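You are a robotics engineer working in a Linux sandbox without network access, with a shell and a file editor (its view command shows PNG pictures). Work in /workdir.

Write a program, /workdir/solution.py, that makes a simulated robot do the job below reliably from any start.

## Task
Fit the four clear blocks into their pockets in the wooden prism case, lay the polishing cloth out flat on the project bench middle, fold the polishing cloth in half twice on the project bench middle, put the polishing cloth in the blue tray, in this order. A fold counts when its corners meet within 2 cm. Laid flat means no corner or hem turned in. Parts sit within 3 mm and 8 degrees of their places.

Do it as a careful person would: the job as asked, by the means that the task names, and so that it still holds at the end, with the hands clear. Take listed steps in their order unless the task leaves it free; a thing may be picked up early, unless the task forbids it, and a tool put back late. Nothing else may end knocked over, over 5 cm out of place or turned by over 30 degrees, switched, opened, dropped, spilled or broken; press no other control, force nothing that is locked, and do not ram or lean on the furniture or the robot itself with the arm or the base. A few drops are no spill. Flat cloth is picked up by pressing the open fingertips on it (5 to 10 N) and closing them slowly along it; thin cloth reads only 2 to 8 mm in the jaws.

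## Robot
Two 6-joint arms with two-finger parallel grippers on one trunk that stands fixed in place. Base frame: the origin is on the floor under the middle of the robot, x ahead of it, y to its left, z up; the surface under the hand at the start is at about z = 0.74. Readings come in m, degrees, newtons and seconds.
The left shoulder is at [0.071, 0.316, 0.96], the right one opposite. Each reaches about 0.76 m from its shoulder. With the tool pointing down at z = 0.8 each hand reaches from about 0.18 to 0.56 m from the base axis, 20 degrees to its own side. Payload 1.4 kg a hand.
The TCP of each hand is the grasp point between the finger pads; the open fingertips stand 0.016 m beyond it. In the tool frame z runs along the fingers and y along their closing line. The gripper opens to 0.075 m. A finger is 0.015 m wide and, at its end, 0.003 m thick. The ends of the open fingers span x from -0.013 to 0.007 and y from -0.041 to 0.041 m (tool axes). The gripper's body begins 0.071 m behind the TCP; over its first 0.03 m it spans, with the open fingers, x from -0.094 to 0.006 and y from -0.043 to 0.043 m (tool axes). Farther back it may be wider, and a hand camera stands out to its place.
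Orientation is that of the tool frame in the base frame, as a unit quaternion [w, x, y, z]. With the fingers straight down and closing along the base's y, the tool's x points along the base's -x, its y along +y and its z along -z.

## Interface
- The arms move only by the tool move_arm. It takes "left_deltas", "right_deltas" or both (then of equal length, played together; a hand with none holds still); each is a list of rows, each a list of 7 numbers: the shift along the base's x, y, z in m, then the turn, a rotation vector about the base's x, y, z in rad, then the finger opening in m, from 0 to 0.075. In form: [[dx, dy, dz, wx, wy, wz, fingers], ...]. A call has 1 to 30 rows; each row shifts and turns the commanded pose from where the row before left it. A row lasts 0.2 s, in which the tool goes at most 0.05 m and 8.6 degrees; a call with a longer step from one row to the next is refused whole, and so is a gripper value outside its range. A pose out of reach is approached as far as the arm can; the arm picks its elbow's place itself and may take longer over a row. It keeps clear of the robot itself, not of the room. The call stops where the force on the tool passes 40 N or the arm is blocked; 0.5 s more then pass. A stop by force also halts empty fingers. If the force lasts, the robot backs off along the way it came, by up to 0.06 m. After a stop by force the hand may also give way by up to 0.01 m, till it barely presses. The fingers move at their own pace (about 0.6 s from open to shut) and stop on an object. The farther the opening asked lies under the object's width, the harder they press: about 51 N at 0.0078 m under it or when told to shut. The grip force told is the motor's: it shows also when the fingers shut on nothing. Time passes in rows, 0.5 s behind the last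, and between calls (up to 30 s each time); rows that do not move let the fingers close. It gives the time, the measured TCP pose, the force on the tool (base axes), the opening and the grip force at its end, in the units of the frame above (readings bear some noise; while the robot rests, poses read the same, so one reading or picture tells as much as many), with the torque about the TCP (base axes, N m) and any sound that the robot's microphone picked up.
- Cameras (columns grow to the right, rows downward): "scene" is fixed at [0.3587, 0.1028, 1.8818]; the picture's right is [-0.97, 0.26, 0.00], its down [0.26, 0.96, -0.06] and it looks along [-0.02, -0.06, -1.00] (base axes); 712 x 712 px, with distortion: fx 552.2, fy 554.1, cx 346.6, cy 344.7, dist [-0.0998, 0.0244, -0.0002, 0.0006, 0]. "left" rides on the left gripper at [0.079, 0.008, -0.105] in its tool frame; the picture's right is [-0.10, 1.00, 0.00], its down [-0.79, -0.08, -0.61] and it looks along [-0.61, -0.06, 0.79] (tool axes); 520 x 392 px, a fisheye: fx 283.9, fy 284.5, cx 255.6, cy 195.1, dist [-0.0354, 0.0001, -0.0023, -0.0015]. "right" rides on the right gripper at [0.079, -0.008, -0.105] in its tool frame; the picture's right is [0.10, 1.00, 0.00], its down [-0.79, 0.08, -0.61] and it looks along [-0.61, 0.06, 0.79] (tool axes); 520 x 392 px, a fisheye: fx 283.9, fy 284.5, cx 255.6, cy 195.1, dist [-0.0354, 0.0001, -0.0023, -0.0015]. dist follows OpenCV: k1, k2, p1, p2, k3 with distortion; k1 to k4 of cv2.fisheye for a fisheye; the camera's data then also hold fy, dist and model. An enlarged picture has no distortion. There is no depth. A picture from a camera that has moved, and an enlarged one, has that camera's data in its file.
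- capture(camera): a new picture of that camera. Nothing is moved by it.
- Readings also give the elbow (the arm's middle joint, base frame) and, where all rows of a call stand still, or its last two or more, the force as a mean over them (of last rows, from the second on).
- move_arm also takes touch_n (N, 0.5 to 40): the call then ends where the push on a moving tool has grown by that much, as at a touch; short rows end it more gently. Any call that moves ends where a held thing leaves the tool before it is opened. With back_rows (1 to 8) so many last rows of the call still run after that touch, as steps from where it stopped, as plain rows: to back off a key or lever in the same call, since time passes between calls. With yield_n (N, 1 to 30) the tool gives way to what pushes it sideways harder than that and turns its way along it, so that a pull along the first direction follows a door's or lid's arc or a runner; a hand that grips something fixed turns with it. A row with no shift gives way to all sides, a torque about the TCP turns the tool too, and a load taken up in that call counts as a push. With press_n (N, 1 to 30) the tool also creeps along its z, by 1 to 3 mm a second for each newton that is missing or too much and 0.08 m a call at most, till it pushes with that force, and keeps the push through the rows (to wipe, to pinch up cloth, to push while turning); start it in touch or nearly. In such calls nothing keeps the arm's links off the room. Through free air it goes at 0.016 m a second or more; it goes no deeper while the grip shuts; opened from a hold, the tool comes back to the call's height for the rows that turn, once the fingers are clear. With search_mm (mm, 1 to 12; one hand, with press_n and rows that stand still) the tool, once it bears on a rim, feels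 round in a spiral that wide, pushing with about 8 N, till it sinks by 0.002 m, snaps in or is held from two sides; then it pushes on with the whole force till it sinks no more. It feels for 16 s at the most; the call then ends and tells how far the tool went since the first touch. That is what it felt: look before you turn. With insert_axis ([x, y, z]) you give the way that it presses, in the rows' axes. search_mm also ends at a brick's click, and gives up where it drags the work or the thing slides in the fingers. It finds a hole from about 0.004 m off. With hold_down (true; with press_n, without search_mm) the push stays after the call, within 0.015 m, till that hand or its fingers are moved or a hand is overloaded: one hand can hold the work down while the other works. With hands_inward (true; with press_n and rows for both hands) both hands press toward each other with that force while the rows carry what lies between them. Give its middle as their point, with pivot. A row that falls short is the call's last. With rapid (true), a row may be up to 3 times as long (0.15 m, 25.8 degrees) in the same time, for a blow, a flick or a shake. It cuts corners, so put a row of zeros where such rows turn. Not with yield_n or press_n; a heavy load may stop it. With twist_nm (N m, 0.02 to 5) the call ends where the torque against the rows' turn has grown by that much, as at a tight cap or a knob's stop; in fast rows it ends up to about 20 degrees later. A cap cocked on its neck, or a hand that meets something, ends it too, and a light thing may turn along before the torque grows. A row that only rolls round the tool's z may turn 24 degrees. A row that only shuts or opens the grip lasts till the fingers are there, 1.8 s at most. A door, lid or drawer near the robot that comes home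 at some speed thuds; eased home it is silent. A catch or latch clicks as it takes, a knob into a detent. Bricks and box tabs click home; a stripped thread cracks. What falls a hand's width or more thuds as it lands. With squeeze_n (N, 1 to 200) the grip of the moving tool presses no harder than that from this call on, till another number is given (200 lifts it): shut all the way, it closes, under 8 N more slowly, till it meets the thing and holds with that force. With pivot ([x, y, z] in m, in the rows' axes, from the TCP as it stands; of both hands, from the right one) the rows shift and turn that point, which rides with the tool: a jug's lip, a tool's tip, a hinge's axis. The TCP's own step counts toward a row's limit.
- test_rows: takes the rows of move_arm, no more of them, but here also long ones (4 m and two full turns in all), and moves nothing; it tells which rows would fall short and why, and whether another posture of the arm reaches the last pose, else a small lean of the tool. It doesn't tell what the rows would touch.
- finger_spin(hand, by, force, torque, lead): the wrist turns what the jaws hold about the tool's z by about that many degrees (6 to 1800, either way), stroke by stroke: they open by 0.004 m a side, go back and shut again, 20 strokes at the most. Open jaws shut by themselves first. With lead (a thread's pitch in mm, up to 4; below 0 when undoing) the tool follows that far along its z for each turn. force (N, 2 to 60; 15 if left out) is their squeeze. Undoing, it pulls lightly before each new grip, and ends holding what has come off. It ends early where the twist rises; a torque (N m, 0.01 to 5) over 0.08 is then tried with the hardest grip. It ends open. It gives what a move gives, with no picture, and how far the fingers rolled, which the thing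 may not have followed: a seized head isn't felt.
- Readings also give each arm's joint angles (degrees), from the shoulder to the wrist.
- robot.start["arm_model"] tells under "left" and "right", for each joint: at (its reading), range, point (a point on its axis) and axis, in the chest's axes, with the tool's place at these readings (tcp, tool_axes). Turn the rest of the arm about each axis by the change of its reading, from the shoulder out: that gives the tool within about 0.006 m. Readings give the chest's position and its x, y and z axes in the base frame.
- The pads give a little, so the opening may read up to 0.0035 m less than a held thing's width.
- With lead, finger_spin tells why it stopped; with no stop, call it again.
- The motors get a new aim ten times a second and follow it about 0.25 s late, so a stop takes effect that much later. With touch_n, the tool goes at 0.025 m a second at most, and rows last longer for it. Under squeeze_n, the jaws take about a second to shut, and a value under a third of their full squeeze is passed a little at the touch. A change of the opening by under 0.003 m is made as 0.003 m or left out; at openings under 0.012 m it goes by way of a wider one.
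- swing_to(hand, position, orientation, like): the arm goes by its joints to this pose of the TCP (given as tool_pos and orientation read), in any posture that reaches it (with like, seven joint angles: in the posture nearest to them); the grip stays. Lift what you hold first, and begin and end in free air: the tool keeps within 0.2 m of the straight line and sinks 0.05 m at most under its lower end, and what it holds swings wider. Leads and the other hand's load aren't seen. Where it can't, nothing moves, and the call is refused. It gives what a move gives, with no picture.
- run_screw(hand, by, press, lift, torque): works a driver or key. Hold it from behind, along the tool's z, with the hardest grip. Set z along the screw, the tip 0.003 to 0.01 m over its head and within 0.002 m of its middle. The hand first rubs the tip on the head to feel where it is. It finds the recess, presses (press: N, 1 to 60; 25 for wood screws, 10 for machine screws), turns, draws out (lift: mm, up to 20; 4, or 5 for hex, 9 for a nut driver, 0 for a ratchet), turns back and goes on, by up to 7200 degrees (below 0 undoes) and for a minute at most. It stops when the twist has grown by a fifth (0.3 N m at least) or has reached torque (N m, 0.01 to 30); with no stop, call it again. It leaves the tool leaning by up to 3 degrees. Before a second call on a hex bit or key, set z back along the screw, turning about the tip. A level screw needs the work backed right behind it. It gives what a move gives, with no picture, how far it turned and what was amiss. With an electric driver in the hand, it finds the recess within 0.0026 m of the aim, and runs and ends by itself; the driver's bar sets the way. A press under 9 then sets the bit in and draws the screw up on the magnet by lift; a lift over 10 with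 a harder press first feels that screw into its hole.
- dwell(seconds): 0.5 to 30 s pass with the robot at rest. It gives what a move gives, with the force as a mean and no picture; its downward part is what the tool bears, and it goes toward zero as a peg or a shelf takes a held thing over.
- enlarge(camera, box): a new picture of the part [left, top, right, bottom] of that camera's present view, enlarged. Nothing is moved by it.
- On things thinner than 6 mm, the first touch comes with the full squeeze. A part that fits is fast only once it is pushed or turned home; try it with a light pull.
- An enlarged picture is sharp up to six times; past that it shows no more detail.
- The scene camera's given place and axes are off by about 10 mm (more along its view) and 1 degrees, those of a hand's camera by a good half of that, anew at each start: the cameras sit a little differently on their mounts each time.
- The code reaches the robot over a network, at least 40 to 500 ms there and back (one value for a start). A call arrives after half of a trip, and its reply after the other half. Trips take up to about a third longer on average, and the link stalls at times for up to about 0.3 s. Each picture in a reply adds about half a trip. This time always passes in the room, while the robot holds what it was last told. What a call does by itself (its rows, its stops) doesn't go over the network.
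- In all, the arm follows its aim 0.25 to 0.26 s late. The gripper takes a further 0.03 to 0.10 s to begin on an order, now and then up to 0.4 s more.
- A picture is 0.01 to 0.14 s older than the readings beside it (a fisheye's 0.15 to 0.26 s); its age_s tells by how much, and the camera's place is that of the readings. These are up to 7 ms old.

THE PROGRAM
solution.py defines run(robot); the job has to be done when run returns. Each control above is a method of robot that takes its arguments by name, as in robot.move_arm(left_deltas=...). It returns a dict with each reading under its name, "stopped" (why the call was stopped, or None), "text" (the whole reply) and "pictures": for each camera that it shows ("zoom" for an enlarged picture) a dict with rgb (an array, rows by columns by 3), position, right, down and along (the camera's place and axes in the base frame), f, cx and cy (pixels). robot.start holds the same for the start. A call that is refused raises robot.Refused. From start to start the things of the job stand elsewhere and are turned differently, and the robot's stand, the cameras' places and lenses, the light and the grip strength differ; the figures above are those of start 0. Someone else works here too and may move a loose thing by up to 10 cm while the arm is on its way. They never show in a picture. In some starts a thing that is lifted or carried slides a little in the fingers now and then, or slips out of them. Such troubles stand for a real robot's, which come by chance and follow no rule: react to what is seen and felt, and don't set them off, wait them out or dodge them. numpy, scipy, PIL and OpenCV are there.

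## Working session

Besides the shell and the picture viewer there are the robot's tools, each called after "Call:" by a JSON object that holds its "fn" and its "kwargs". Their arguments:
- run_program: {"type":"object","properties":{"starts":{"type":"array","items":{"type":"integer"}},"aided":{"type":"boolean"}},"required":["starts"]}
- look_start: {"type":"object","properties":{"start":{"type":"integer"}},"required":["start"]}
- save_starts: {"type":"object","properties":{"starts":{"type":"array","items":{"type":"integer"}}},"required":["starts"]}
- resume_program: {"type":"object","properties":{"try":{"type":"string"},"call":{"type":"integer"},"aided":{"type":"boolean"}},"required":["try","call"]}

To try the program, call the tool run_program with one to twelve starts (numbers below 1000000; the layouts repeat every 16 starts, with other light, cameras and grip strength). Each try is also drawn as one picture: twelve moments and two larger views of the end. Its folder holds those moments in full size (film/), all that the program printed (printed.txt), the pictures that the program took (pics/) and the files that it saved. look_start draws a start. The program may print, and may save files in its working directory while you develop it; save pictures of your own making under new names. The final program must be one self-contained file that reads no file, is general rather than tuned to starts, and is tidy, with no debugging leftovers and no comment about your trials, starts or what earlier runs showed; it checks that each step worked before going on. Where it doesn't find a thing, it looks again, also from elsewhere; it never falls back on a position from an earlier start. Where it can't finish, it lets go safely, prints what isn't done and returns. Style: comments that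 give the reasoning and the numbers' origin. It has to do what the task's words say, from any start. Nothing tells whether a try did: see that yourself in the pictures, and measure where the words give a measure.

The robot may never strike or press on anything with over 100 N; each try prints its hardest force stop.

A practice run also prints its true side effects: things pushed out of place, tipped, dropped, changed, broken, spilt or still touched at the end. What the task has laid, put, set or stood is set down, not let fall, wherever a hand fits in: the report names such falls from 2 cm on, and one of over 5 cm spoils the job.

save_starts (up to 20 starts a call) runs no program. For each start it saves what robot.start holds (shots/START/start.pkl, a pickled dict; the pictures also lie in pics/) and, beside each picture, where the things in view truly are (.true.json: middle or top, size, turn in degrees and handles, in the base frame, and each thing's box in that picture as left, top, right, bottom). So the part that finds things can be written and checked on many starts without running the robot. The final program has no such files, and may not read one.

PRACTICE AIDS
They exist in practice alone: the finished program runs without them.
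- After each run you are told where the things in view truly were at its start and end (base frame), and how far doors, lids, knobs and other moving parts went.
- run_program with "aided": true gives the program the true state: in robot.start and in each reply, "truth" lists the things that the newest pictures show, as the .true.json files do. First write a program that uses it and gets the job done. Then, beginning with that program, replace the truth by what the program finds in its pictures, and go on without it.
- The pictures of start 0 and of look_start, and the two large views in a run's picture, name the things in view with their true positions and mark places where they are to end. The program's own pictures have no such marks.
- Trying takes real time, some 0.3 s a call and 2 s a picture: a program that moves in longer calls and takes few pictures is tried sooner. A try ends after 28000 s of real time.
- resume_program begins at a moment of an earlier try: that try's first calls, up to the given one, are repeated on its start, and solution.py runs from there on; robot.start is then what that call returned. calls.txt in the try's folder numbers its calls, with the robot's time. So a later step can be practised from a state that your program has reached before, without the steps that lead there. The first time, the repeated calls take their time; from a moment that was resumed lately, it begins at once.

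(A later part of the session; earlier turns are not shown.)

View /workdir/v/a.png

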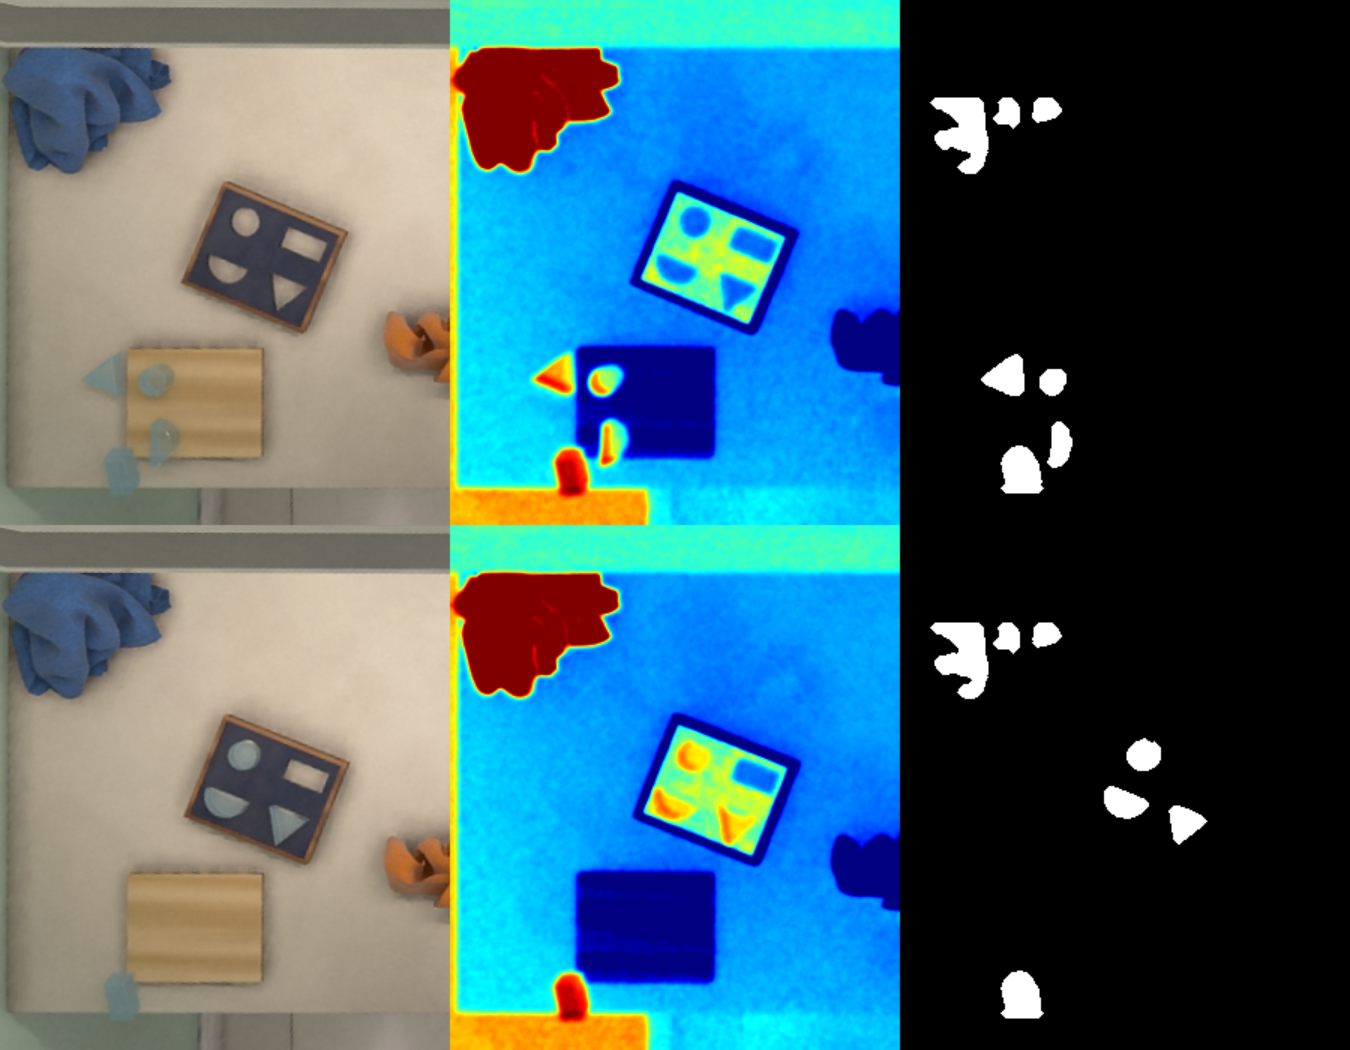

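```bash
cd /workdir; grep -n -i -E "trial|debug|truth|open\(|pickle|imwrite|\.save\(|start [0-9]|run [0-9]|earlier run" solution.py; grep -n "print(" solution.py; grep -n "^import\|^from" solution.py; python3 -c "
import importlib.util as u
s=u.spec_from_file_location('s','solution.py'); m=u.module_from_spec(s); s.loader.exec_module(m); print('imports', callable(m.run), m.ROUNDS)"; tail -32 solution.py; cp solution.py bak/final_solution.py
```

```text
2548:                    print("The folded cloth's corners may be over 2 cm apart.")
2565:                    print("The cloth is in the tray, but its plies have shifted.")
2618:        print(f"Stopped, as {trouble}. Not done: {'; '.join(to_do)}.")
2623:            print(f"Not tidied up, as {trouble}.")
1:import functools
2:import itertools
3:import math
4:import re
5:from collections import namedtuple
7:import cv2
8:import numpy as np
9:from scipy import linalg, ndimage
10:from scipy.optimize import least_squares, linear_sum_assignment, minimize
11:from scipy.spatial.distance import cdist
12:from scipy.spatial.transform import Rotation
imports True 80
        self.pinch(poses, TWO_PLIES.force)
        if min(hand.opening for hand in poses) < TWO_PLIES.least:
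            self.undo_pinch({hand: np.zeros(3) for hand in poses}, 0.042)
        else:
            self.lead(*stations[1:], speed=0.08)
            self.let_go(*poses)


# ---------------------------------------------------------------------------
# The job
# ---------------------------------------------------------------------------

def run(robot):
    place = Place(Rig(robot))
    cloth = ClothJob(place)
    to_do = ["fit the blocks into the case", "lay out the cloth and fold it twice", "put the cloth in the tray"]
    try:
        place.get_ready()
        BlockJob(place).work()
        to_do.pop(0)
        cloth.make_room()
        lie = cloth.lay_out_and_fold()
        to_do.pop(0)
        cloth.put_away(lie)
        to_do.pop(0)
    except Exception as trouble:        # whatever it is, the hands must still be emptied and withdrawn
        print(f"Stopped, as {trouble}. Not done: {'; '.join(to_do)}.")
    for tidy_up in (place.let_go_safely, cloth.tray_back, place.park):
        try:
            tidy_up()
        except (Trouble, robot.Refused) as trouble:
            print(f"Not tidied up, as {trouble}.")
```

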